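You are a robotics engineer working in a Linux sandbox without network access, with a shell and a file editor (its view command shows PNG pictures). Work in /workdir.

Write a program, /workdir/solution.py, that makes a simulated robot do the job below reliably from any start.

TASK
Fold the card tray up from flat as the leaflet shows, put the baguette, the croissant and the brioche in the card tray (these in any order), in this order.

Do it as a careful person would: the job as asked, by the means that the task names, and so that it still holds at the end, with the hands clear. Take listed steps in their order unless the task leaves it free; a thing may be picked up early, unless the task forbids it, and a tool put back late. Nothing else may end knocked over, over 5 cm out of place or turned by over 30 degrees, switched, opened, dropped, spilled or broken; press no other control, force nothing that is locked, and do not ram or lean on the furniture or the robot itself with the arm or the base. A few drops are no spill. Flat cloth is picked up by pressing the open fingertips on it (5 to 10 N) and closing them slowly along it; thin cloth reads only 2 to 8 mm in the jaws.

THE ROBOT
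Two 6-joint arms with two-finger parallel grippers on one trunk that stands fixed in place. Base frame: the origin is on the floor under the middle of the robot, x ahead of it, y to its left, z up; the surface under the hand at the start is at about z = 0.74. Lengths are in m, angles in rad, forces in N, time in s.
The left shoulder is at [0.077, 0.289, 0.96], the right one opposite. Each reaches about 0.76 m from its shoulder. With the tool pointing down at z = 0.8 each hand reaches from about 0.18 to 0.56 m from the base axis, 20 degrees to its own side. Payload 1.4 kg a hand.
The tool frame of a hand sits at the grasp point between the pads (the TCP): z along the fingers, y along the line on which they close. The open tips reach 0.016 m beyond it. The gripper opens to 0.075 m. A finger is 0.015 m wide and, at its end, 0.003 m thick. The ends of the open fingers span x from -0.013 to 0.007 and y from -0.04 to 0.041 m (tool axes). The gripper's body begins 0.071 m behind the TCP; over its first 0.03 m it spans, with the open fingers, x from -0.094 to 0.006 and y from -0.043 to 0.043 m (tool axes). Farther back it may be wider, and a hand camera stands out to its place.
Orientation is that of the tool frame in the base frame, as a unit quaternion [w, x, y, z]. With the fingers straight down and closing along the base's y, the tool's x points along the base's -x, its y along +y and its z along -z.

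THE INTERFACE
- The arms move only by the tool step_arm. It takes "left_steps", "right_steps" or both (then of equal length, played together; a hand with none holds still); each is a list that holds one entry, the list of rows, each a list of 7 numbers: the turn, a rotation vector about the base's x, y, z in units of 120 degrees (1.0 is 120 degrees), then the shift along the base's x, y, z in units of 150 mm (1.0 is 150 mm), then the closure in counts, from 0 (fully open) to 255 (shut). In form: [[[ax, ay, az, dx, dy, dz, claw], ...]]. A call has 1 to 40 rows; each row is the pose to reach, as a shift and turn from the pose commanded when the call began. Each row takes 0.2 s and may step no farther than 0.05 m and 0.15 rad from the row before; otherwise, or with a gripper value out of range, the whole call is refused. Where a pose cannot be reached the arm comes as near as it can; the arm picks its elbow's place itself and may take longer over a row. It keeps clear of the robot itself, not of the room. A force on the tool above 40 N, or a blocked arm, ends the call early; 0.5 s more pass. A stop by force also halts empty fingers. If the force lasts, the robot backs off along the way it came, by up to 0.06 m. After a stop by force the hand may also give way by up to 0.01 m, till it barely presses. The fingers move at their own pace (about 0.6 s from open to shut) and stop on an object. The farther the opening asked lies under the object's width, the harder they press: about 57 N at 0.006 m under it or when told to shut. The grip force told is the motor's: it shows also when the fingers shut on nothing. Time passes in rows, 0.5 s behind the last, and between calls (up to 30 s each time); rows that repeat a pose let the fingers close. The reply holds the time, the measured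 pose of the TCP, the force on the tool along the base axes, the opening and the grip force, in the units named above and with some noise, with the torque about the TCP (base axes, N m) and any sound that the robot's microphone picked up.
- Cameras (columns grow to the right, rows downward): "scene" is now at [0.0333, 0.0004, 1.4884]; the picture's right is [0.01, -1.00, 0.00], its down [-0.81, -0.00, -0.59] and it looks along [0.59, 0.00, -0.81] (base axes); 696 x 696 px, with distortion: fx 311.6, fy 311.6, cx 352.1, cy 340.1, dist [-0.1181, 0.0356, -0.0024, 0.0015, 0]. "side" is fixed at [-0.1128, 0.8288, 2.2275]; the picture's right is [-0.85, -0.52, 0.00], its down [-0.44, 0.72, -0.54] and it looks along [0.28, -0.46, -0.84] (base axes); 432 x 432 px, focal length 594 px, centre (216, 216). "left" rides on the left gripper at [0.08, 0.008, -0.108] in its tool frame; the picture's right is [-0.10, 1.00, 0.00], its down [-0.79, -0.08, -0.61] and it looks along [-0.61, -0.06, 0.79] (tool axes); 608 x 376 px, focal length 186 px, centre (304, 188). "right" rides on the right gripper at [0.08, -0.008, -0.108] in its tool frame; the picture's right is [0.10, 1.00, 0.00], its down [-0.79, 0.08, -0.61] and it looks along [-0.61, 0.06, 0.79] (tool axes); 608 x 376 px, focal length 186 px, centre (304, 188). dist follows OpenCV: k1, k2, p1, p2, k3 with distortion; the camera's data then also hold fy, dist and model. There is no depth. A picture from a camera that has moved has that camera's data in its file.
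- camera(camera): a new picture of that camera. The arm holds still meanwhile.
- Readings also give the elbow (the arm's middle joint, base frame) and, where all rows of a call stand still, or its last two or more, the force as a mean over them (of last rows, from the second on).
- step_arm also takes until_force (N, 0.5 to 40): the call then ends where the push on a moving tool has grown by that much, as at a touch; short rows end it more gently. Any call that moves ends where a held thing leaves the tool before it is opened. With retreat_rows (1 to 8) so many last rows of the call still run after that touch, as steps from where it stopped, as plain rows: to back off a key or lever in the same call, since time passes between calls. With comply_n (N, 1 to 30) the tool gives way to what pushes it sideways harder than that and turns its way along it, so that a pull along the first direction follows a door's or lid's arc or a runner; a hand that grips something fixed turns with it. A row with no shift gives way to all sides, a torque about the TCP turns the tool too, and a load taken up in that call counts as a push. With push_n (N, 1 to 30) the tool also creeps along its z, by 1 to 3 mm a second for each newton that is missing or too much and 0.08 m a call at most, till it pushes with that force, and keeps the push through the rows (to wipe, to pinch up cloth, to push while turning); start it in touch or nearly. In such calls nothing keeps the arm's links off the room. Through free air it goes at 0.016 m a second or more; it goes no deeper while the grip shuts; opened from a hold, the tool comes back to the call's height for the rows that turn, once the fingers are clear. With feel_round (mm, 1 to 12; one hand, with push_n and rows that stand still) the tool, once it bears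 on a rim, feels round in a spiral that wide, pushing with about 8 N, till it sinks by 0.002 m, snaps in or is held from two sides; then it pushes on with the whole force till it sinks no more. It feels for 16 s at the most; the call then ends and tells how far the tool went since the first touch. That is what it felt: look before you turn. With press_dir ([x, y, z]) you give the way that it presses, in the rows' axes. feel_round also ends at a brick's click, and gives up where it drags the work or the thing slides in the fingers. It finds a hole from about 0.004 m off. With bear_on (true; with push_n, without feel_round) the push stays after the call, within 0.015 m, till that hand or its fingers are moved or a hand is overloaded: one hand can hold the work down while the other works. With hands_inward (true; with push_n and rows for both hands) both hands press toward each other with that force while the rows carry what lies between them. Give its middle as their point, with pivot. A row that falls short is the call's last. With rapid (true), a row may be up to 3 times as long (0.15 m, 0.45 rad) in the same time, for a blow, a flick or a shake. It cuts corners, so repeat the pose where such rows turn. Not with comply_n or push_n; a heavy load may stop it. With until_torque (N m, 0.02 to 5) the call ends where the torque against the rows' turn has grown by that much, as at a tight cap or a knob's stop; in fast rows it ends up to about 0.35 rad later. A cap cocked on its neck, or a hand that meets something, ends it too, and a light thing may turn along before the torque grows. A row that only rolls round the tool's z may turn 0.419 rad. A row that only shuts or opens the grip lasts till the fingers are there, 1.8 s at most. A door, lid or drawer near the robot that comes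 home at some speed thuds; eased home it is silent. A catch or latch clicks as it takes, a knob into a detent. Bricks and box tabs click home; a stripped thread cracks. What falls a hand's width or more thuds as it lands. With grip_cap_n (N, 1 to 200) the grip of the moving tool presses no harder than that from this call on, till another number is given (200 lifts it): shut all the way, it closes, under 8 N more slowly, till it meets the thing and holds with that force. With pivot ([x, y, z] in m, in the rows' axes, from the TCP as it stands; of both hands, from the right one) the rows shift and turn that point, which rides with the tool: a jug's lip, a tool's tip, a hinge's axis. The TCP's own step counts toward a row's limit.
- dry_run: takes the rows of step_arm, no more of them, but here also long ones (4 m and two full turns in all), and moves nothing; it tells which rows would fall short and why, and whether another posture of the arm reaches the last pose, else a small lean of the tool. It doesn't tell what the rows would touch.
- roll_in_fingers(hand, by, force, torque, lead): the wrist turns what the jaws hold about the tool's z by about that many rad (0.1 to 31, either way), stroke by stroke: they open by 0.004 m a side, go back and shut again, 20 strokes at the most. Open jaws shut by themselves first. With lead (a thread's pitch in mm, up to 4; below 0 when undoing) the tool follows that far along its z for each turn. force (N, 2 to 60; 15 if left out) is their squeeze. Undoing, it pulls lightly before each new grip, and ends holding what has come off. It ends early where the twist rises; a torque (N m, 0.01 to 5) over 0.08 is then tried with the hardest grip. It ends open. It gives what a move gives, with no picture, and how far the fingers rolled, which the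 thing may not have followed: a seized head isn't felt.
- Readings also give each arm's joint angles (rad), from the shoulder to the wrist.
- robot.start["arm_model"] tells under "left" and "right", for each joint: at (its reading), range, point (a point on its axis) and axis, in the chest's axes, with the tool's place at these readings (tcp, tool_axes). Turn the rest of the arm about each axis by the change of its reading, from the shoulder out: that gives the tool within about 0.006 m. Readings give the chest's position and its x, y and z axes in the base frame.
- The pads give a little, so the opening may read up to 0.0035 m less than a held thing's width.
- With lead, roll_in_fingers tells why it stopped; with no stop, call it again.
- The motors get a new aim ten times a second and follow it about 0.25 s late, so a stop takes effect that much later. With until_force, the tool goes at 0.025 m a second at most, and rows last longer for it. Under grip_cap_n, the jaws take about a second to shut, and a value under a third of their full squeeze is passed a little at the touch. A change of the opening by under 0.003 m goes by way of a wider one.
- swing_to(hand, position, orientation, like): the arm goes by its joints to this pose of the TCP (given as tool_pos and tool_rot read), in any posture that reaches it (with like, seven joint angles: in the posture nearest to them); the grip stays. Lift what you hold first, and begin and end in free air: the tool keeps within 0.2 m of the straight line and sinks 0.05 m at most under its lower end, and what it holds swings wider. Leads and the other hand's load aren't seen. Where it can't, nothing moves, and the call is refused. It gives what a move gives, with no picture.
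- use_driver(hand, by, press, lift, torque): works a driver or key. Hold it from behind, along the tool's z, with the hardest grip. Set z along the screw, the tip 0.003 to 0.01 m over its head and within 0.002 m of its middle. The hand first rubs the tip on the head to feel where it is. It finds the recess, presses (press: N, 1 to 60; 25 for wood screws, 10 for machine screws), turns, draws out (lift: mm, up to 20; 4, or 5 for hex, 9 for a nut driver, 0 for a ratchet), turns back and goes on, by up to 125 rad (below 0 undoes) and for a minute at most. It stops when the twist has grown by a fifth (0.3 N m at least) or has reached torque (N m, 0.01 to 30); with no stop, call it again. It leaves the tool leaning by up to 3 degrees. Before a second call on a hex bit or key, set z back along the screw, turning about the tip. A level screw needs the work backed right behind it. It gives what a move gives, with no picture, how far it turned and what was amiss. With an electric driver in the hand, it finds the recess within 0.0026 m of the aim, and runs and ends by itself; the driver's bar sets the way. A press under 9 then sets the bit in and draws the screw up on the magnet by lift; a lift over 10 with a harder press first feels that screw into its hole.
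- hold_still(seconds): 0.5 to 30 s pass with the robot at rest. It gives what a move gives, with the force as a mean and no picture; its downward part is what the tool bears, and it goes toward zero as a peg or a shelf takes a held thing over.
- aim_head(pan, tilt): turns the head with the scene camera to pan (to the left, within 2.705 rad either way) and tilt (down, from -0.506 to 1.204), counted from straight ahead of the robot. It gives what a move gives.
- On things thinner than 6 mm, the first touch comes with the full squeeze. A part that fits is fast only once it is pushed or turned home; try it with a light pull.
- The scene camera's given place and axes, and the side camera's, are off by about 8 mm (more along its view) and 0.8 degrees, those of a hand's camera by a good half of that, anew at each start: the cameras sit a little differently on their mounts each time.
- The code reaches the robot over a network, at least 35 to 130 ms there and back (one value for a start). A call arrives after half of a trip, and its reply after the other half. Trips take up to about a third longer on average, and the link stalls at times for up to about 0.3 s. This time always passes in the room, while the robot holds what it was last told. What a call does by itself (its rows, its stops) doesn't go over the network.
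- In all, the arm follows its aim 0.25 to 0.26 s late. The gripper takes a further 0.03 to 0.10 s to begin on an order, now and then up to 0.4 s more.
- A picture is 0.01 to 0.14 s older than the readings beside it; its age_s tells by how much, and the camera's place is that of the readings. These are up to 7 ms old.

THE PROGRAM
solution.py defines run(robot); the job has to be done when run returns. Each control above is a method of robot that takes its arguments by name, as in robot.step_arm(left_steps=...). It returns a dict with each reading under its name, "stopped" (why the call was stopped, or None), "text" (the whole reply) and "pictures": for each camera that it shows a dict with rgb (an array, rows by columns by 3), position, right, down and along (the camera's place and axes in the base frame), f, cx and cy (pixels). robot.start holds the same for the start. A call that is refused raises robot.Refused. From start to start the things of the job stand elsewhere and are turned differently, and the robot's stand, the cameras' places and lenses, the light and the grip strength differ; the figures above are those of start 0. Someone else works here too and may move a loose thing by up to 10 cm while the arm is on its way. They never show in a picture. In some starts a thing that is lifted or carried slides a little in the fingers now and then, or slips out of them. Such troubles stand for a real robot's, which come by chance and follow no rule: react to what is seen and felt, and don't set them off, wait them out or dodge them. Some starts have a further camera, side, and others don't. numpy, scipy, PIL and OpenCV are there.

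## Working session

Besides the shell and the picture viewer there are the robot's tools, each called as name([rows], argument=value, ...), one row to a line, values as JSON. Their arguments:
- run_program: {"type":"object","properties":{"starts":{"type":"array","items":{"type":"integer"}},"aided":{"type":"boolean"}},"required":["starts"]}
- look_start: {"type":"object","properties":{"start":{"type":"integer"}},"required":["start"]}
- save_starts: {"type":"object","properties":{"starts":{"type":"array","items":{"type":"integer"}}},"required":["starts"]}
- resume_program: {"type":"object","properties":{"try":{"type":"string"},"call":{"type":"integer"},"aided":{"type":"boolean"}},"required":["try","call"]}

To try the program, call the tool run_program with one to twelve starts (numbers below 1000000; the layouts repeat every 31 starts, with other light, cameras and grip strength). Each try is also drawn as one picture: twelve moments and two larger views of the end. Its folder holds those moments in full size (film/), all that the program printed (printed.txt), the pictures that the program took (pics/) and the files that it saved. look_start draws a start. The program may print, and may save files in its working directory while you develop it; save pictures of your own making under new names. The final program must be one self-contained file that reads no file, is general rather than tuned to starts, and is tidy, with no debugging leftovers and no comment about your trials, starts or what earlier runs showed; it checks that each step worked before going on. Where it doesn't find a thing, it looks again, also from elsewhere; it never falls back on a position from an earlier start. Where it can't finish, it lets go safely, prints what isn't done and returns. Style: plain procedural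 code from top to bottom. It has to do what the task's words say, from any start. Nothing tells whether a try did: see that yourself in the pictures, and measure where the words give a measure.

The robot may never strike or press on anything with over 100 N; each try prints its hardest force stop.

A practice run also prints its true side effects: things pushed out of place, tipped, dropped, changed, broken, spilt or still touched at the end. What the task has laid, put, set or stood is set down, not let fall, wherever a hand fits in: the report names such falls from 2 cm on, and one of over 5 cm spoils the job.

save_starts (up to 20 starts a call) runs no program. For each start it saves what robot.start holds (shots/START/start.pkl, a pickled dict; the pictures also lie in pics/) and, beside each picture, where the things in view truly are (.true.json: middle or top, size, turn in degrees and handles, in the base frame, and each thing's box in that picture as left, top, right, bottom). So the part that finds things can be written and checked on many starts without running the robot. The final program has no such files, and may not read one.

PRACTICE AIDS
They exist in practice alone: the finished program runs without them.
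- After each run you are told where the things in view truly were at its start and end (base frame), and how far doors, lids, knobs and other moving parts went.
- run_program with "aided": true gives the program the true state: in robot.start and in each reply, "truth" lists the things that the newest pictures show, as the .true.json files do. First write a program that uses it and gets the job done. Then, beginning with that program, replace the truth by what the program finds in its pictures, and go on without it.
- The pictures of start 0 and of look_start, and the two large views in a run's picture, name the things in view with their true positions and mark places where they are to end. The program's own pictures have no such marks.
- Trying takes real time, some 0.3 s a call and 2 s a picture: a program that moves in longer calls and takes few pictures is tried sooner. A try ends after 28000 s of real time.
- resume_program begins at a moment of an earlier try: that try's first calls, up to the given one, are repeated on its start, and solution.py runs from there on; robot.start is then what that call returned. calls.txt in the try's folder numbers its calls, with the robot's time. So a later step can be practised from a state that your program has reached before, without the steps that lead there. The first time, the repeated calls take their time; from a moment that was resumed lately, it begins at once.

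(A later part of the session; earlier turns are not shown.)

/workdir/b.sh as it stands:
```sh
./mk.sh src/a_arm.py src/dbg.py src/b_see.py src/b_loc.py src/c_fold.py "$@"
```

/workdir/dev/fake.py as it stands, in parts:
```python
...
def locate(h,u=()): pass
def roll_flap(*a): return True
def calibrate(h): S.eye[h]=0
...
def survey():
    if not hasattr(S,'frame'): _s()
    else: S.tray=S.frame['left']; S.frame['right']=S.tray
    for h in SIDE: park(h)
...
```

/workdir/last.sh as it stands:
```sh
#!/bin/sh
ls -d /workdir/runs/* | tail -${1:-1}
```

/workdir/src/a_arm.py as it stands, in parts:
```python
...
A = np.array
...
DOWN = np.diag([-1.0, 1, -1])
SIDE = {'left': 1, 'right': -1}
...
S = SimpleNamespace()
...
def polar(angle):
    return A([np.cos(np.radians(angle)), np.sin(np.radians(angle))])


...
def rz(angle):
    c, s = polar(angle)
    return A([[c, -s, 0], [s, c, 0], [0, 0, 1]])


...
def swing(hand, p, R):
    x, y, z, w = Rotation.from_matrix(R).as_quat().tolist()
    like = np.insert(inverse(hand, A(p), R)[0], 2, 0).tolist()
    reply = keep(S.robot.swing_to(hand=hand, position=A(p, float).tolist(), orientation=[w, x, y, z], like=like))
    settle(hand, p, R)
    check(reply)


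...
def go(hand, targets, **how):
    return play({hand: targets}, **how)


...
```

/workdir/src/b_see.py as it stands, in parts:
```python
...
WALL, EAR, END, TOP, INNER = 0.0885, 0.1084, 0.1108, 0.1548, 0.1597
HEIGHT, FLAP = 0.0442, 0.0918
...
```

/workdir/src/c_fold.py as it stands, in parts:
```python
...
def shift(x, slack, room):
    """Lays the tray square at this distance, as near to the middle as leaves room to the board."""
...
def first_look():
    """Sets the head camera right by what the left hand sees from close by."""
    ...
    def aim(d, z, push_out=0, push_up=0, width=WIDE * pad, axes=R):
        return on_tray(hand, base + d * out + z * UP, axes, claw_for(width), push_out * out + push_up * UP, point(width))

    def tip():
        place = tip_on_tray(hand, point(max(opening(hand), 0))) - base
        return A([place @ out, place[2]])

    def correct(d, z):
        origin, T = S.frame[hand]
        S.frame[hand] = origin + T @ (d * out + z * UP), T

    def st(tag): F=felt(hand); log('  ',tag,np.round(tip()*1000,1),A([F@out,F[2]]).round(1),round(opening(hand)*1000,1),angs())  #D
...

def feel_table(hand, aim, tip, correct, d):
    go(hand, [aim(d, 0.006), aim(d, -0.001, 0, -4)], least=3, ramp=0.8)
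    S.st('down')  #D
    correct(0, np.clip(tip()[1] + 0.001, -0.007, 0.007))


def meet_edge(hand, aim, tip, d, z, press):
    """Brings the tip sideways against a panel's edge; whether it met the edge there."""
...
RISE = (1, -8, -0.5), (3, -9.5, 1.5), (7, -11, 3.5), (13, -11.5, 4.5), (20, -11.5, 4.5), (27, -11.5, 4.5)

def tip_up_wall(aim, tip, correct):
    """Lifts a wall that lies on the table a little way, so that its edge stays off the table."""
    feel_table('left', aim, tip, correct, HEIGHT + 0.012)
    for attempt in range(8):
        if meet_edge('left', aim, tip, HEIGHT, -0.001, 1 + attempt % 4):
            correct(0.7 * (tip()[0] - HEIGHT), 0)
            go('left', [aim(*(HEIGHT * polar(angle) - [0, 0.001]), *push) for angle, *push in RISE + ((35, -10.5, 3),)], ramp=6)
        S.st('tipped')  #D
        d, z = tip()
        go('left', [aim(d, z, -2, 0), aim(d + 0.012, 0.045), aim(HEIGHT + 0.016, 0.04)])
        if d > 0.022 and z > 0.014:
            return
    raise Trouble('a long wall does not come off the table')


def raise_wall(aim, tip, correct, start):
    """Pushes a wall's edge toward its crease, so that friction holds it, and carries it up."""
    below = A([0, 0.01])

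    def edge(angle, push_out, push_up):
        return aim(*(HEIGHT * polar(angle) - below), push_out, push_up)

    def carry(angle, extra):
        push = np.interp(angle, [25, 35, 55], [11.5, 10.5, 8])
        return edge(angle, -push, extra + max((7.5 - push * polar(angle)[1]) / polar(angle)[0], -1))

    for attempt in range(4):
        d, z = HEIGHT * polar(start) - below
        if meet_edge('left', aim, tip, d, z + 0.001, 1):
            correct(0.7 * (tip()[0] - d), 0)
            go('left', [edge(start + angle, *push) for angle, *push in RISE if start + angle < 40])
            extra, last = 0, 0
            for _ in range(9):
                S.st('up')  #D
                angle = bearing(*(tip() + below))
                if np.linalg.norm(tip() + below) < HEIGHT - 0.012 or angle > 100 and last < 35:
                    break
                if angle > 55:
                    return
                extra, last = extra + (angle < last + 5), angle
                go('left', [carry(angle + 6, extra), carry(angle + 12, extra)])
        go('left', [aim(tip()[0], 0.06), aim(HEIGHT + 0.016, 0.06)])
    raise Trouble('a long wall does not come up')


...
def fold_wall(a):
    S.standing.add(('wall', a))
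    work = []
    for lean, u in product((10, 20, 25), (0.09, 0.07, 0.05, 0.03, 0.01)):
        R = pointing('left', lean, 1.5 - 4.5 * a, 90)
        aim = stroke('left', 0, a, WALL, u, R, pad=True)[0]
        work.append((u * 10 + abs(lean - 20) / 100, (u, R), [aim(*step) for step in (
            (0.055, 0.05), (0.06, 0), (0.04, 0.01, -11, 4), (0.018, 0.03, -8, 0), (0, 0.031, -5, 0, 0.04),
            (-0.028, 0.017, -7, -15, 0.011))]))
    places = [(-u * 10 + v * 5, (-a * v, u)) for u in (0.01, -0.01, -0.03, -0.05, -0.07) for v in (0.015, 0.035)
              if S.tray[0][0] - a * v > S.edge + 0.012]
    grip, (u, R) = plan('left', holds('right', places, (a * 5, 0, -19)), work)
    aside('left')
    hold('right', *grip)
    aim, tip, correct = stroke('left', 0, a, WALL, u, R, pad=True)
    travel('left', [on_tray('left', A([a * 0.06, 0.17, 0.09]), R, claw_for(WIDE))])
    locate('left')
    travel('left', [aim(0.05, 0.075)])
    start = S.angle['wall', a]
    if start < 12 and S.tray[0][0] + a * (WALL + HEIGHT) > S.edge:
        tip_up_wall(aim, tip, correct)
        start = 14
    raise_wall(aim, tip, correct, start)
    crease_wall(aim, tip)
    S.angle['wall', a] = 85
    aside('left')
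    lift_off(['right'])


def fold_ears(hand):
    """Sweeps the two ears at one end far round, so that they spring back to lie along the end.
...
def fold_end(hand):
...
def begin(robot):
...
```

```bash
cd /workdir; python3 - <<'E'
s=open('src/c_fold.py').read()
s=s.replace('''def feel_table(hand, aim, tip, correct, d):
    go(hand, [aim(d, 0.006), aim(d, -0.001, 0, -4)], least=3, ramp=0.8)
    S.st('down')  #D
    correct(0, np.clip(tip()[1] + 0.001, -0.007, 0.007))
''','''def feel_table(hand, aim, tip, correct, d, floor=-0.001):
    go(hand, [aim(d, floor + 0.007), aim(d, floor, 0, -4)], least=3, ramp=0.8)
    S.st('down')  #D
    correct(0, np.clip(tip()[1] - floor, -0.007, 0.007))
''')
s=s.replace('''def tip_up_wall(aim, tip, correct):
    """Lifts a wall that lies on the table a little way, so that its edge stays off the table."""
    feel_table('left', aim, tip, correct, HEIGHT + 0.012)
    for attempt in range(8):
        if meet_edge('left', aim, tip, HEIGHT, -0.001, 1 + attempt % 4):
            correct(0.7 * (tip()[0] - HEIGHT), 0)
            go('left', [aim(*(HEIGHT * polar(angle) - [0, 0.001]), *push) for angle, *push in RISE + ((35, -10.5, 3),)], ramp=6)
''','''def tip_up_wall(aim, tip, correct, floor):
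    """Lifts a flat wall a little way, so that its edge stays off the table. The tip gets down to the floor."""
    feel_table('left', aim, tip, correct, HEIGHT + 0.01, floor)
    for attempt in range(8):
        if meet_edge('left', aim, tip, HEIGHT, floor, 1 + attempt % 4):
            correct(0.7 * (tip()[0] - HEIGHT), 0)
            go('left', [aim(*(HEIGHT * polar(angle) + [0, floor]), *push) for angle, *push in RISE + ((35, -10.5, 3),)], ramp=6)
''')
s=s.replace("if d > 0.022 and z > 0.014:","if d > 0.022 and z > 0.014 + floor:")
s=s.replace('''    if start < 12 and S.tray[0][0] + a * (WALL + HEIGHT) > S.edge:
        tip_up_wall(aim, tip, correct)
''','''    if start < 12:
        tip_up_wall(aim, tip, correct, -0.006 if S.tray[0][0] + a * (WALL + HEIGHT) < S.edge else -0.001)
''')
s=s.replace("aim(HEIGHT + 0.016, 0.04)","aim(HEIGHT + 0.014, 0.04)").replace("aim(HEIGHT + 0.016, 0.06)","aim(HEIGHT + 0.014, 0.06)")
open('src/c_fold.py','w').write(s)
E
cat > src/m_a.py <<'E'
def main(robot):
    begin(robot)
    for hand in SIDE: swing(hand, A([0.2, SIDE[hand] * 0.5, 0.92]), rz(SIDE[hand] * 30) @ DOWN)
    survey(); first_look()
    x = max(0.388, S.edge + 0.045)
    shift(0.367 if 0.225 < S.edge < 0.28 else x, 0.007, 0.018)
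    fold_wall(-1); survey(); shift(x, 0.012, 0.018); fold_wall(1); survey(); fold_ears('left'); survey(); fold_ears('right'); survey(); fold_end('right'); survey(); fold_end('left'); survey()
E
./b.sh src/m_a.py; sed -i "s/^def roll_flap(\*a): return True/def roll_flap(*a): return True\ndef tip_up_wall(*a): pass/" dev/fake.py; python3 dev/fake.py 1 20
```

```text
1 edge 0.24 [0.39 0.11] [-1.11, -1.07, -1.11, -1.28, -0.22, -0.3, -0.21, -0.21] 190 354
20 edge 0.20 [0.39 0.11] [-1.11, -1.08, -1.28, -0.22, -0.3, -0.21, -0.21] 181 335
```

run_program(starts=[20,24,9], aided=true)

```text
start 20: the program ran to its end; ended at 143 s after 79 calls; force stops 0; side effects: card tray is still touched; picture: runs/060_start20/film.png
truly, at the start (base frame, m): card tray middle [0.389, 0.123, 0.741], turned -83.0 degrees; baguette middle [0.581, -0.311, 0.77], turned 173.0 degrees; card tray inside top [0.393, 0.123, 0.742], turned -83.0 degrees; croissant middle [0.407, -0.291, 0.771], turned 173.0 degrees; brioche middle [0.499, -0.271, 0.78], turned 173.0 degrees; card tray front wall middle [0.279, 0.109, 0.741], turned to 0.0 degrees (shut 90.0, open 0.0); card tray right front ear middle [0.3, -0.038, 0.741], turned to 0.0 degrees (shut 90.0, open 0.0); wooden bread board middle [0.494, -0.301, 0.746], turned 173.0 degrees; card tray right outer wall middle [0.406, -0.009, 0.741], turned to 0.0 degrees (shut 90.0, open 0.0); card tray right wall top middle [0.409, -0.033, 0.741], turned to 0.0 degrees (shut 90.0, open 0.0); card tray right inner wall middle [0.412, -0.057, 0.741], turned to 0.0 degrees (shut 90.0, open 0.0); card tray left front ear middle [0.262, 0.256, 0.741], turned to 0.0 degrees (shut 90.0, open 0.0); card tray left outer wall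 middle [0.372, 0.255, 0.741], turned to 0.0 degrees (shut 90.0, open 0.0); card tray left wall top middle [0.369, 0.279, 0.741], turned to 0.0 degrees (shut 90.0, open 0.0); card tray back wall middle [0.499, 0.137, 0.741], turned to 0.0 degrees (shut 90.0, open 0.0); card tray right back ear middle [0.516, -0.01, 0.741], turned to 0.0 degrees (shut 90.0, open 0.0)
truly, at the end (base frame, m): card tray middle [0.391, 0.116, 0.741], turned -90.0 degrees; baguette middle [0.581, -0.311, 0.77], turned 173.0 degrees; card tray inside top [0.395, 0.116, 0.742], turned -90.0 degrees; croissant middle [0.407, -0.291, 0.771], turned 173.0 degrees; brioche middle [0.499, -0.271, 0.78], turned 173.0 degrees; card tray front wall middle [0.28, 0.116, 0.741], turned to 0.5 degrees (shut 90.0, open 0.0); card tray right outer wall middle [0.39, -0.017, 0.741], turned to 0.5 degrees (shut 90.0, open 0.0); card tray right wall top middle [0.39, -0.042, 0.741], turned to 0.3 degrees (shut 90.0, open 0.0); card tray back wall middle [0.501, 0.115, 0.741], turned to 0.5 degrees (shut 90.0, open 0.0); card tray right inner wall middle [0.39, -0.066, 0.742], turned to -0.0 degrees (shut 90.0, open 0.0); card tray right back ear middle [0.499, -0.033, 0.741], turned to 0.5 degrees (shut 90.0, open 0.0); card tray left front ear middle [0.282, 0.264, 0.741], turned to 0.2 degrees (shut 90.0, open 0.0); card tray right front ear middle [0.281, -0.032, 0.741], turned to 0.5 degrees (shut 90.0, open 0.0); card tray left outer wall middle [0.391, 0.249, 0.741], turned to 0.4 degrees (shut 90.0, open 0.0); card tray left wall top middle [0.391, 0.273, 0.741], turned to -0.0 degrees (shut 90.0, open 0.0); card tray left inner wall middle [0.392, 0.297, 0.741], turned to -0.1 degrees (shut 90.0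, open 0.0)
truly, parts that move: card tray front wall turns from 90 (shut) to 0 (open) degrees: 0 at the start, 0 to 1 on the way, 0.5 at the end; card tray right front ear turns from 90 (shut) to 0 (open) degrees: 0 at the start, 0 to 0.5 on the way, 0.5 at the end; card tray right outer wall turns from 90 (shut) to 0 (open) degrees: 0 at the start, 0 to 0.5 on the way, 0.5 at the end; card tray right wall top turns from 90 (shut) to 0 (open) degrees: 0 at the start, 0 to 0.4 on the way, 0.3 at the end; card tray right inner wall turns from 90 (shut) to 0 (open) degrees: 0 at the start, 0 to 0 on the way, -0 at the end; card tray left front ear turns from 90 (shut) to 0 (open) degrees: 0 at the start, 0 to 0.3 on the way, 0.2 at the end; card tray left outer wall turns from 90 (shut) to 0 (open) degrees: 0 at the start, 0 to 0.5 on the way, 0.4 at the end; card tray left wall top turns from 90 (shut) to 0 (open) degrees: 0 at the start, 0 to 0.2 on the way, -0 at the end
TROUBLE a long wall does not come off the table

start 24: the program ran to its end; ended at 140 s after 78 calls; force stops 0; side effects: card tray is still touched; picture: runs/060_start24/film.png
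truly, at the start (base frame, m): card tray middle [0.517, 0.196, 0.741], turned 70.0 degrees; baguette middle [0.467, -0.244, 0.77], turned -19.0 degrees; card tray inside top [0.513, 0.198, 0.742], turned 70.0 degrees; croissant middle [0.632, -0.301, 0.771], turned -19.0 degrees; brioche middle [0.538, -0.3, 0.78], turned -19.0 degrees; card tray left back ear middle [0.363, 0.095, 0.741], turned to 0.0 degrees (shut 90.0, open 0.0); card tray left wall top middle [0.462, 0.049, 0.741], turned to 0.0 degrees (shut 90.0, open 0.0); card tray left inner wall middle [0.454, 0.026, 0.741], turned to 0.0 degrees (shut 90.0, open 0.0); card tray left outer wall middle [0.471, 0.072, 0.741], turned to 0.0 degrees (shut 90.0, open 0.0); card tray back wall middle [0.413, 0.235, 0.741], turned to 0.0 degrees (shut 90.0, open 0.0); card tray left front ear middle [0.568, 0.02, 0.741], turned to 0.0 degrees (shut 90.0, open 0.0); card tray right back ear middle [0.466, 0.373, 0.741], turned to 0.0 degrees (shut 90.0, open 0.0); card tray front wall middle [0.621, 0.158, 0.741], turned to 0.0 degrees (shut 90.0, open 0.0); card tray right outer wall middle [0.563, 0.321, 0.741], turned to 0.0 degrees (shut 90.0, open 0.0); wooden bread board middle [0.55, -0.273, 0.746], turned -19.0 degrees; card tray right wall top middle [0.572, 0.344, 0.741], turned to 0.0 degrees (shut 90.0, open 0.0)
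truly, at the end (base frame, m): card tray middle [0.412, 0.124, 0.741], turned 77.0 degrees; baguette middle [0.467, -0.244, 0.77], turned -19.0 degrees; card tray inside top [0.408, 0.125, 0.742], turned 77.0 degrees; croissant middle [0.632, -0.301, 0.771], turned -19.0 degrees; brioche middle [0.538, -0.3, 0.78], turned -19.0 degrees; card tray back wall middle [0.311, 0.148, 0.757], turned to 44.8 degrees (shut 90.0, open 0.0); card tray left outer wall middle [0.382, -0.005, 0.741], turned to 0.2 degrees (shut 90.0, open 0.0); card tray left wall top middle [0.376, -0.029, 0.741], turned to -0.1 degrees (shut 90.0, open 0.0); card tray left inner wall middle [0.371, -0.052, 0.741], turned to 0.3 degrees (shut 90.0, open 0.0); card tray left front ear middle [0.484, -0.045, 0.741], turned to 0.2 degrees (shut 90.0, open 0.0); card tray front wall middle [0.52, 0.099, 0.741], turned to 0.3 degrees (shut 90.0, open 0.0); card tray left back ear middle [0.278, 0.004, 0.755], turned to -0.0 degrees (shut 90.0, open 0.0); card tray right back ear middle [0.345, 0.292, 0.755], turned to -0.2 degrees (shut 90.0, open 0.0); card tray right outer wall middle [0.442, 0.254, 0.741], turned to 0.1 degrees (shut 90.0, open 0.0); card tray right wall top middle [0.448, 0.277, 0.741], turned to 0.1 degrees (shut 90.0, open 0.0); card tray right inner wall middle [0.453, 0.301, 0.741], turned to -0.0 degrees (shut 90.0, open 0.0)
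truly, parts that move: card tray left back ear turns from 90 (shut) to 0 (open) degrees: 0 at the start, 0 to 0 on the way, -0 at the end; card tray left wall top turns from 90 (shut) to 0 (open) degrees: 0 at the start, -0.2 to 0.5 on the way, -0.1 at the end; card tray left inner wall turns from 90 (shut) to 0 (open) degrees: 0 at the start, 0 to 0.3 on the way, 0.3 at the end; card tray left outer wall turns from 90 (shut) to 0 (open) degrees: 0 at the start, -0.1 to 0.3 on the way, 0.2 at the end; card tray back wall turns from 90 (shut) to 0 (open) degrees: 0 at the start, -0.4 to 76 on the way, 44.8 at the end; card tray left front ear turns from 90 (shut) to 0 (open) degrees: 0 at the start, 0 to 0.2 on the way, 0.2 at the end; card tray right back ear turns from 90 (shut) to 0 (open) degrees: 0 at the start, -0.3 to 0.1 on the way, -0.2 at the end; card tray front wall turns from 90 (shut) to 0 (open) degrees: 0 at the start, 0 to 0.3 on the way, 0.3 at the end
TROUBLE a long wall does not come off the table

start 9: the program ran to its end; ended at 247 s after 134 calls; force stops 0; side effects: card tray is still touched; picture: runs/060_start9/film.png
truly, at the start (base frame, m): card tray middle [0.427, 0.175, 0.741], turned -96.0 degrees; baguette middle [0.533, -0.173, 0.77], turned -158.0 degrees; card tray inside top [0.431, 0.174, 0.742], turned -96.0 degrees; croissant middle [0.371, -0.238, 0.771], turned -158.0 degrees; brioche middle [0.442, -0.177, 0.78], turned -158.0 degrees; card tray front wall middle [0.317, 0.187, 0.741], turned to 0.0 degrees (shut 90.0, open 0.0); card tray right front ear middle [0.303, 0.04, 0.741], turned to 0.0 degrees (shut 90.0, open 0.0); card tray right outer wall middle [0.413, 0.043, 0.741], turned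 to 0.0 degrees (shut 90.0, open 0.0); card tray right wall top middle [0.41, 0.019, 0.741], turned to 0.0 degrees (shut 90.0, open 0.0); card tray left front ear middle [0.335, 0.334, 0.741], turned to 0.0 degrees (shut 90.0, open 0.0); card tray left outer wall middle [0.442, 0.307, 0.741], turned to 0.0 degrees (shut 90.0, open 0.0); card tray right inner wall middle [0.407, -0.005, 0.741], turned to 0.0 degrees (shut 90.0, open 0.0); card tray left wall top middle [0.444, 0.331, 0.741], turned to 0.0 degrees (shut 90.0, open 0.0); card tray back wall middle [0.537, 0.163, 0.741], turned to 0.0 degrees (shut 90.0, open 0.0); card tray left inner wall middle [0.447, 0.355, 0.741], turned to 0.0 degrees (shut 90.0, open 0.0); card tray right back ear middle [0.519, 0.016, 0.741], turned to 0.0 degrees (shut 90.0, open 0.0)
truly, at the end (base frame, m): card tray middle [0.392, 0.178, 0.741], turned -83.0 degrees; baguette middle [0.533, -0.173, 0.77], turned -158.0 degrees; card tray inside top [0.396, 0.178, 0.742], turned -83.0 degrees; croissant middle [0.371, -0.238, 0.771], turned -158.0 degrees; brioche middle [0.442, -0.177, 0.78], turned -158.0 degrees; card tray back wall middle [0.501, 0.192, 0.741], turned to 0.1 degrees (shut 90.0, open 0.0); card tray right outer wall middle [0.409, 0.046, 0.741], turned to 0.6 degrees (shut 90.0, open 0.0); card tray right front ear middle [0.312, 0.018, 0.758], turned to 0.1 degrees (shut 90.0, open 0.0); card tray right wall top middle [0.412, 0.022, 0.741], turned to 0.4 degrees (shut 90.0, open 0.0); card tray front wall middle [0.292, 0.165, 0.76], turned to 57.7 degrees (shut 90.0, open 0.0); card tray right inner wall middle [0.415, -0.002, 0.742], turned to -0.0 degrees (shut 90.0, open 0.0); card tray right back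 ear middle [0.519, 0.045, 0.741], turned to 0.2 degrees (shut 90.0, open 0.0); card tray left back ear middle [0.481, 0.339, 0.741], turned to 0.3 degrees (shut 90.0, open 0.0); card tray left outer wall middle [0.375, 0.31, 0.741], turned to 0.6 degrees (shut 90.0, open 0.0); card tray left wall top middle [0.372, 0.334, 0.741], turned to 0.1 degrees (shut 90.0, open 0.0); card tray left front ear middle [0.274, 0.312, 0.758], turned to -0.0 degrees (shut 90.0, open 0.0)
truly, parts that move: card tray front wall turns from 90 (shut) to 0 (open) degrees: 0 at the start, 0 to 100 on the way, 57.7 at the end; card tray right front ear turns from 90 (shut) to 0 (open) degrees: 0 at the start, 0 to 0.1 on the way, 0.1 at the end; card tray right outer wall turns from 90 (shut) to 0 (open) degrees: 0 at the start, -0.1 to 0.7 on the way, 0.6 at the end; card tray right wall top turns from 90 (shut) to 0 (open) degrees: 0 at the start, 0 to 0.5 on the way, 0.4 at the end; card tray left front ear turns from 90 (shut) to 0 (open) degrees: 0 at the start, -0.1 to 0 on the way, -0 at the end; card tray left outer wall turns from 90 (shut) to 0 (open) degrees: 0 at the start, 0 to 0.6 on the way, 0.6 at the end; card tray right inner wall turns from 90 (shut) to 0 (open) degrees: 0 at the start, 0 to 0 on the way, -0 at the end; card tray left wall top turns from 90 (shut) to 0 (open) degrees: 0 at the start, 0 to 0.4 on the way, 0.1 at the end
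TROUBLE a long wall does not come off the table
```

```bash
cd /workdir; for r in $(./last.sh 3); do echo "== $r"; grep "#\|TROUB\|NOTE\|CLICK\|held\|tipped\|walls" $r/log.txt | cut -c1-150 | uniq | tail -n +5; done
```

```text
== /workdir/runs/060_start20
    #28  tray [0.387, 0.113, 0.741] -88.0 tilt 0 
   tipped [-41.8  52.8] [2.4 4.2] 70.2 
   tipped [-41.4  52.9] [1.6 3.1] 70.2 
   tipped [-41.7  52.8] [1.7 3.5] 70.2 
   tipped [-42.   53.3] [1.9 3.5] 70.2 
   tipped [-41.7  53.8] [1.6 3.2] 70.2 
   tipped [-41.1  53.3] [1.6 3.1] 70.2 
   tipped [-42.1  52.9] [2.5 4.6] 70.2 
   tipped [-43.1  53.5] [2.  3.4] 70.2 
TROUBLE a long wall does not come off the table
== /workdir/runs/060_start24
    #28  tray [0.393, 0.124, 0.741] 88.0 tilt 0 
   tipped [-43.7  48.4] [2.  3.6] 69.4 
   tipped [-43.3  47.1] [2.7 4.9] 69.4 
   tipped [-43.4  48.6] [1.8 3.2] 69.4 B=1
   tipped [-43.6  49.2] [1.8 2.9] 69.4 B=1
   tipped [-45.4  49.5] [2.  3.3] 69.4 
   tipped [-43.7  49.1] [1.6 3. ] 69.4 B=1
   tipped [ 5.6 33.8] [-7.6 -2.3] 69.8 B=76
   tipped [19.3 -2.6] [-3.5 -2.5] 69.8 
TROUBLE a long wall does not come off the table
== /workdir/runs/060_start9
    #28  tray [0.37, 0.144, 0.741] -92.0 tilt 0 
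   tipped [26.9 26.2] [-9.3 -0. ] 70.7 F=48
   held [-36.7  14.5] [-0.4 -0.4] 11.2 
walls 58 0
    #59  tray [0.371, 0.145, 0.741] -93.0 tilt 0 F=59
walls 68 0
    #71  tray [0.407, 0.146, 0.741] -93.0 tilt 0 F=58
walls 68 0
    #83  tray [0.405, 0.172, 0.741] -90.0 tilt 0 F=58
   tipped [-35.9  11.5] [0.6 2. ] 70.0 
   tipped [-35.3  11.9] [0.5 1.8] 70.0 
   tipped [-34.4  10.5] [0.5 2. ] 70.0 
   tipped [-36.8  13.2] [0.4 1.5] 70.0 
   tipped [-35.8  12.8] [0.5 1.6] 70.0 
   tipped [-36.1  12.6] [0.6 1.8] 70.0 
   tipped [-37.2  12.8] [0.3 1.3] 70.0 
   tipped [-36.3  12.7] [0.2 1.4] 70.0 
TROUBLE a long wall does not come off the table
```

```bash
cd /workdir; ls; ls src dev; wc -l src/*; cat b.sh lg.sh
```

```text
__pycache__
b.sh
dev
last.sh
lg.sh
mk.sh
pics
runs
shots
solution.py
src
start0
v
dev:
akin.py
balls.npy
cal1.py
cal2.py
col.py
col2.py
e1.py
e10.py
e11.py
e12.py
e13.py
e14.py
e15.py
e16.py
e17.py
e18.py
e2.py
e3.py
e4.py
e5.py
e6.py
e7.py
e8.py
e9.py
fake.py
feas.py
feas2.py
fitc.py
fitk.py
fitk2.py
fits.pkl
kin.py
l2.py
lay.pkl
lay.py
lib0.py
lib1.py
m1.py
m2.py
m3.py
m4.py
m5.py
map.py
map2.py
mont.py
ov.py
probe.pkl
show.py
sur.py
t1.py
t2.py
t3.py
v1.py
v2.py
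v3.py
v4.py
v5.py
v6.py
vis0.py
vis1.py
vis2.py

src:
a_arm.py
b_loc.py
b_see.py
b_tmp.py
c_fold.py
dbg.py
m_a.py
m_r.py
  330 src/a_arm.py
  151 src/b_loc.py
  167 src/b_see.py
   69 src/b_tmp.py
  437 src/c_fold.py
   43 src/dbg.py
    7 src/m_a.py
   17 src/m_r.py
 1221 total
./mk.sh src/a_arm.py src/dbg.py src/b_see.py src/b_loc.py src/c_fold.py "$@"
#!/bin/sh
# lg.sh N [pattern to drop]
for r in $(/workdir/last.sh ${1:-1}); do echo "== $r"; grep -v "^   fit\|^  locate.*{}\|^calib\|^bias${2}" $r/log.txt | cut -c1-170; done
```

```bash
cd /workdir; cat src/a_arm.py
```

```text
"""Folds the card tray from its flat blank and puts the three breads in it.

Tray frame: origin in the middle of the base, x (v) across the tray and away from the robot,
y (u) along the tray and to the left, z up. Angles are in degrees, except those of the joints.
"""
from itertools import product
from types import SimpleNamespace

import cv2
import numpy as np
from scipy.ndimage import map_coordinates
from scipy.optimize import least_squares
from scipy.spatial.transform import Rotation

A = np.array
UP = A([0, 0, 1.0])
DOWN = np.diag([-1.0, 1, -1])
SIDE = {'left': 1, 'right': -1}
OTHER = {'left': 'right', 'right': 'left'}

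# The arm: link lengths, joint ranges, joint stiffness (N m/rad) and the lag that friction causes (rad).
UPPER, FORE, FORE_OFFSET, WRIST = 0.264, 0.245, 0.0603, 0.0739
TOOL = A([0.044, 0, 0.1662])
TIP = A([0.001, 0, 0.016])
LOW = A([-2.583, -1.535, 0.035, -1.535, 0.035, -2.059])
HIGH = A([3.019, 2.059, 3.054, 1.535, 3.106, 2.059])
STIFFNESS = A([80, 80, 80, 15, 12, 10.0])
LAG = A([7, 19, 16, 17, 14, 13]) * 1e-3

# Balls that cover forearm, wrist and hand: link, centre and radius in mm.
BALLS = A([[0, -5, -7, -13, 44], [0, -2, 3, -67, 47], [0, 0, 0, -120, 35], [0, 30, 0, -180, 40],
           [0, 60, -10, -256, 66], [1, 10, -19, 21, 20], [1, -55, 2, -25, 32], [1, -71, -18, 4, 21],
           [1, 10, -7, -69, 46], [2, 3, 19, -5, 53], [3, -107, 43, -87, 4], [3, -81, -22, -103, 16],
           [3, -34, 21, -91, 14], [3, -26, -56, -86, 6], [3, 121, -15, -132, 4], [3, -29, 66, -38, 14],
           [3, -3, -60, -18, 12], [3, 56, 1, -118, 13]]) * [1, 0.001, 0.001, 0.001, 0.001]

# Kept clear round the trunk's axis, and the farthest that a pressing hand is aimed past its place.
TRUNK, STRAIN = 0.142, 0.118

# Points on the underside of the gripper's body and on its camera, in the tool frame.
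HULL = A([(x, y, z) for x in np.linspace(-0.094, 0.006, 6) for y in np.linspace(-0.043, 0.043, 5)
          for z in (-0.071, -0.1, -0.13)] + [(x, y, -0.095) for x in (0.06, 0.09, 0.11) for y in (-0.025, 0.025)]
         + [(x * t, y * t, -0.071 * t) for x in (-0.08, -0.04, 0) for y in (-0.025, 0.025) for t in (0.55, 0.8)])

S = SimpleNamespace()


class Trouble(Exception):
    """A move was stopped, or a step did not work."""


# ---------------------------------------------------------------- geometry and kinematics

def turn_of(vector):
    return Rotation.from_rotvec(vector).as_matrix()


def vector_of(R):
    return Rotation.from_matrix(R).as_rotvec()


def polar(angle):
    return A([np.cos(np.radians(angle)), np.sin(np.radians(angle))])


def bearing(x, y):
    return (np.degrees(np.arctan2(y, x)) + 60) % 360 - 60


def rx(angle):
    c, s = polar(angle)
    return A([[1, 0, 0], [0, c, -s], [0, s, c]])


def ry(angle):
    c, s = polar(angle)
    return A([[c, 0, s], [0, 1, 0], [-s, 0, c]])


def rz(angle):
    c, s = polar(angle)
    return A([[c, -s, 0], [s, c, 0], [0, 0, 1]])


def yaw_of(R):
    return np.degrees(np.arctan2(R[1, 0], R[0, 0]))


def links(hand, joints):
    """Axes and origin of the forearm, the two wrist links and the tool."""
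    s, q = SIDE[hand], np.degrees(joints)
    base = rz(-s * q[0])
    fore = base @ ry(q[1] + q[2])
    wrist = fore @ ry(q[3])
    roll = wrist @ rx(-s * (q[4] - 90))
    tool = roll @ rz(-s * q[5])
    elbow = A([0.06, s * 0.3, 0.9595]) + base @ ([0.02, 0, 0] + ry(q[1]) @ [0, 0, UPPER])
    first = elbow + fore @ [-FORE_OFFSET, 0, FORE]
    second = first + wrist @ [0, 0, WRIST]
    return [(first, fore), (second, wrist), (second, roll), (second + tool @ TOOL, tool)]


def forward(hand, joints):
    return links(hand, joints)[-1]


def inverse(hand, p, R):
    """Joint angles for a pose of the TCP, and the cosine of the elbow's bend (over 1: out of reach)."""
    s = SIDE[hand]
    w = p - R @ TOOL - [0.06, s * 0.3, 0.9595]
    heading = np.arctan2(w[1], w[0])
    local = rz(-np.degrees(heading)) @ R
    pitch = np.arctan2(local[0, 2], local[2, 2]) % (2 * np.pi)
    tilt = -np.arcsin(np.clip(local[1, 2], -1, 1))
    roll = np.radians(yaw_of(rx(-np.degrees(tilt)) @ ry(-np.degrees(pitch)) @ local))
    r, z = np.hypot(w[0], w[1]) - 0.02 - WRIST * np.sin(pitch), w[2] - WRIST * np.cos(pitch)
    lower = np.hypot(FORE, FORE_OFFSET)
    stretch = (r * r + z * z - UPPER ** 2 - lower ** 2) / (2 * UPPER * lower)
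    bend = np.arccos(np.clip(stretch, -1, 1))
    shoulder = np.arctan2(r, z) - np.arctan2(lower * np.sin(bend), UPPER + lower * np.cos(bend))
    elbow = bend + np.arctan2(FORE_OFFSET, FORE)
    return A([-s * heading, shoulder, elbow, pitch - shoulder - elbow, np.pi / 2 - s * tilt, -s * roll]), stretch


def tip_jacobian(hand, joints):
    def tip(q):
        p, R = forward(hand, q)
        return p + R @ TIP
    return (A([tip(joints + step) for step in np.eye(6) * 1e-5]) - tip(joints)).T / 1e-5


def wind_up(hand, joints, push):
    """How far the soft joints must be aimed past their place for the tip to push like this."""
    return tip_jacobian(hand, joints).T @ push / STIFFNESS if np.any(push) else np.zeros(6)


def balls(hand, joints):
    frames = A([np.c_[R * [1, SIDE[hand], 1], p] for p, R in links(hand, joints)])
    return np.einsum('kij,kj->ki', frames[BALLS[:, 0].astype(int)], np.c_[BALLS[:, 1:4], np.ones(len(BALLS))])


def shapes(hand, targets):
    """The arm's balls at these targets, as it stands and as it is aimed; None if one is out of reach."""
    found = []
    for p, R, _, push in targets:
        joints, stretch = inverse(hand, p, R)
        for q in (joints, joints + wind_up(hand, joints, push)):
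            if stretch > 0.88 or (q < LOW + 0.04).any() or (q > HIGH - 0.04).any():
                return None
            found.append(balls(hand, q))
        if (np.hypot(*found[-2][:, :2].T) - BALLS[:, 4]).min() < TRUNK or brushes(hand, p, R):
            return None
    return A(found)


def gap(one, other):
    apart = np.linalg.norm(one[:, None, :, None] - other[None, :, None], axis=-1)
    return (apart - BALLS[:, 4:] - BALLS[:, 4]).min()


def plan(hand, rest, *works):
    """Picks an option (cost, key, targets) for the other hand and for each of this hand's works, arms apart."""
    def reachable(arm, options):
        found = [(cost, key, shapes(arm, targets)) for cost, key, targets in options]
        return [option for option in found if option[2] is not None]

    def worth(option, other):
        room = gap(option[2], other[2])
        return -option[0] - 100 * max(0.018 - room, 0) if room > 0.004 else -np.inf

    works, best = [reachable(hand, work) for work in works], (-np.inf,)
    for other in reachable(OTHER[hand], rest) if all(works) else ():
        picks = [max(((worth(option, other), option[1]) for option in work), key=lambda pick: pick[0]) for work in works]
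        total = sum(pick[0] for pick in picks) - other[0]
        if total > best[0]:
            best = (total, other[1], *(pick[1] for pick in picks))
    if len(best) == 1:
        raise Trouble('the two hands cannot both reach the tray')
    log('plan', round(best[0],2), best[1][0], np.round(np.degrees(vector_of(best[1][1]@DOWN))), [b if np.isscalar(b) else b[0] for b in best[2:]])
    return best[1:]


# ---------------------------------------------------------------- moving

def keep(reply):
    if 'left_tool_pos' in reply:
        S.last = reply
    S.clicks += sum(line.count('click') for line in reply.get('text', '').splitlines() if line.startswith('heard'))
    note(reply)  #D
    return reply


def measured(hand):
    w, x, y, z = S.last[hand + '_tool_rot']
    return A(S.last[hand + '_tool_pos']), Rotation.from_quat([x, y, z, w]).as_matrix()


def opening(hand):
    return S.last[hand + '_opening']


def claw_for(width):
    return int(np.clip(round(255 * (1 - width / 0.075)), 0, 255))


def settle(hand, p, R):
    """Notes that the hand is aimed at this pose and pushes on nothing."""
    S.aim[hand] = S.goal[hand] = (A(p, float), R)
    S.push[hand], S.wound[hand] = np.zeros(3), np.zeros(6)


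def check(reply):
    if reply['stopped'] or 'out of reach' in reply['text']:
        for hand in SIDE:
            settle(hand, *measured(hand))
        raise Trouble(reply['stopped'] or 'a pose is out of reach')


def swing(hand, p, R):
    x, y, z, w = Rotation.from_matrix(R).as_quat().tolist()
    like = np.insert(inverse(hand, A(p), R)[0], 2, 0).tolist()
    reply = keep(S.robot.swing_to(hand=hand, position=A(p, float).tolist(), orientation=[w, x, y, z], like=like))
    settle(hand, p, R)
    check(reply)


def target(p, R, claw=None, push=(0, 0, 0)):
    return A(p, float), R, claw, A(push, float)


def between(a, b, count):
    turn = vector_of(b[1] @ a[1].T)
    return [(a[0] + (b[0] - a[0]) * t, turn_of(turn * t) @ a[1], b[2], a[3] + (b[3] - a[3]) * t)
            for t in np.arange(1, count + 1) / count]


def subdivide(starts, paths, step, twist, ramp, least):
    """Rows through the targets of each hand, in step with one another."""
    rows = {hand: [starts[hand]] for hand in paths}
    for targets in zip(*paths.values()):
        legs = {hand: (rows[hand][-1], (p, R, rows[hand][-1][2] if claw is None else claw, push))
                for hand, (p, R, claw, push) in zip(paths, targets)}
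        count = max(max(np.linalg.norm(b[0] - a[0]) / step, np.linalg.norm(vector_of(b[1] @ a[1].T)) / twist,
                        np.linalg.norm(b[3] - a[3]) / ramp, least) for a, b in legs.values())
        for hand, (a, b) in legs.items():
            rows[hand] += between(a, b, int(np.ceil(count - 1e-6)))
    return {hand: rows[hand][1:] for hand in paths}


def lead(hand, rows, gain):
    """Aims that make the soft, rubbing joints follow the rows and push as the rows ask."""
    now = inverse(hand, *measured(hand))[0]
    aim = inverse(hand, *S.aim[hand])[0] - S.wound[hand]
    lag, aims = LAG * gain, []
    for p, R, claw, push in rows:
        wanted = inverse(hand, p, R)[0]
        moving = abs(wanted - now) > 3e-4
        aim = np.where(moving, wanted + lag * np.sign(wanted - now), np.clip(aim, wanted - lag, wanted + lag))
        now = np.where(moving, wanted, now)
        S.wound[hand] = wind_up(hand, wanted, push)
        aims.append(target(*forward(hand, aim + S.wound[hand]), claw))
    return aims


def play(paths, step=0.02, twist=0.08, ramp=3.0, least=1, gain=0.9, **options):
    """Moves hands through their targets (TCP, axes, claw, push). A hand left out keeps its push."""
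    rows = subdivide({h: (*S.goal[h], S.claw[h], S.push[h]) for h in paths}, paths, step, twist, ramp, least)
    aims = subdivide({h: target(*S.aim[h], S.claw[h]) for h in paths},
                     {h: lead(h, rows[h], gain) for h in paths}, 0.048, 0.145, 1, 1)
    for hand in paths:
        S.goal[hand], S.push[hand] = rows[hand][-1][:2], rows[hand][-1][3]
    for first in range(0, len(aims[hand]), 40):
        steps = {}
        for hand in paths:
            part, (p0, R0) = aims[hand][first:first + 40], S.aim[hand]
            steps[hand + '_steps'] = [[[*(vector_of(R @ R0.T) / np.radians(120)).tolist(),
                                        *((p - p0) / 0.15).tolist(), claw] for p, R, claw, _ in part]]
            S.aim[hand], S.claw[hand] = part[-1][:2], part[-1][2]
        reply = keep(S.robot.step_arm(**steps, **options))
        check(reply)
    return reply


def go(hand, targets, **how):
    return play({hand: targets}, **how)


def travel(hand, targets):
    return go(hand, targets, step=0.04, twist=0.13)


def picture(camera):
    return keep(S.robot.camera(camera=camera))['pictures'][camera]


def give(R, push):
    """How far the fingertip stays behind its reading when it pushes."""
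    return 0.0003 * push - 0.0002 * R[:, 2] * (R[:, 2] @ push)


def on_tray(hand, place, R, claw=None, push=(0, 0, 0), point=TIP):
    """Target that brings a point of the tool to a place; place, axes and push are in the tray frame."""
    origin, T = S.frame[hand]
    push, axes = A(push, float), S.tilt[hand] @ T @ R
    return target(origin + T @ (place + give(R, push) - R @ (point - TIP)) - axes @ TIP, axes, claw, T @ push)


def axes_on_tray(hand):
    return S.frame[hand][1].T @ S.tilt[hand].T @ measured(hand)[1]


def tip_on_tray(hand, point=TIP):
    (origin, T), (p, R) = S.frame[hand], measured(hand)
    return T.T @ (p + R @ TIP - give(R, S.push[hand]) - origin) + axes_on_tray(hand) @ (point - TIP)


def felt(hand):
    """The tip's push in the tray frame, from how far the joints stay behind their aim."""
    joints = inverse(hand, *measured(hand))[0]
    behind = inverse(hand, *S.aim[hand])[0] - joints
    behind -= np.clip(behind, -LAG / 2, LAG / 2)
    weighted = tip_jacobian(hand, joints).T / (STIFFNESS * LAG)[:, None]
    return S.frame[hand][1].T @ np.linalg.lstsq(weighted, behind / LAG, rcond=None)[0]


def pointing(hand, lean=0, pitch=0, yaw=0):
    """Fingers down and closing along the tray (yaw 90: across it), leaning to the hand's side and to the robot."""
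    return ry(-pitch) @ rx(-SIDE[hand] * lean) @ rz(-SIDE[hand] * yaw) @ DOWN
```

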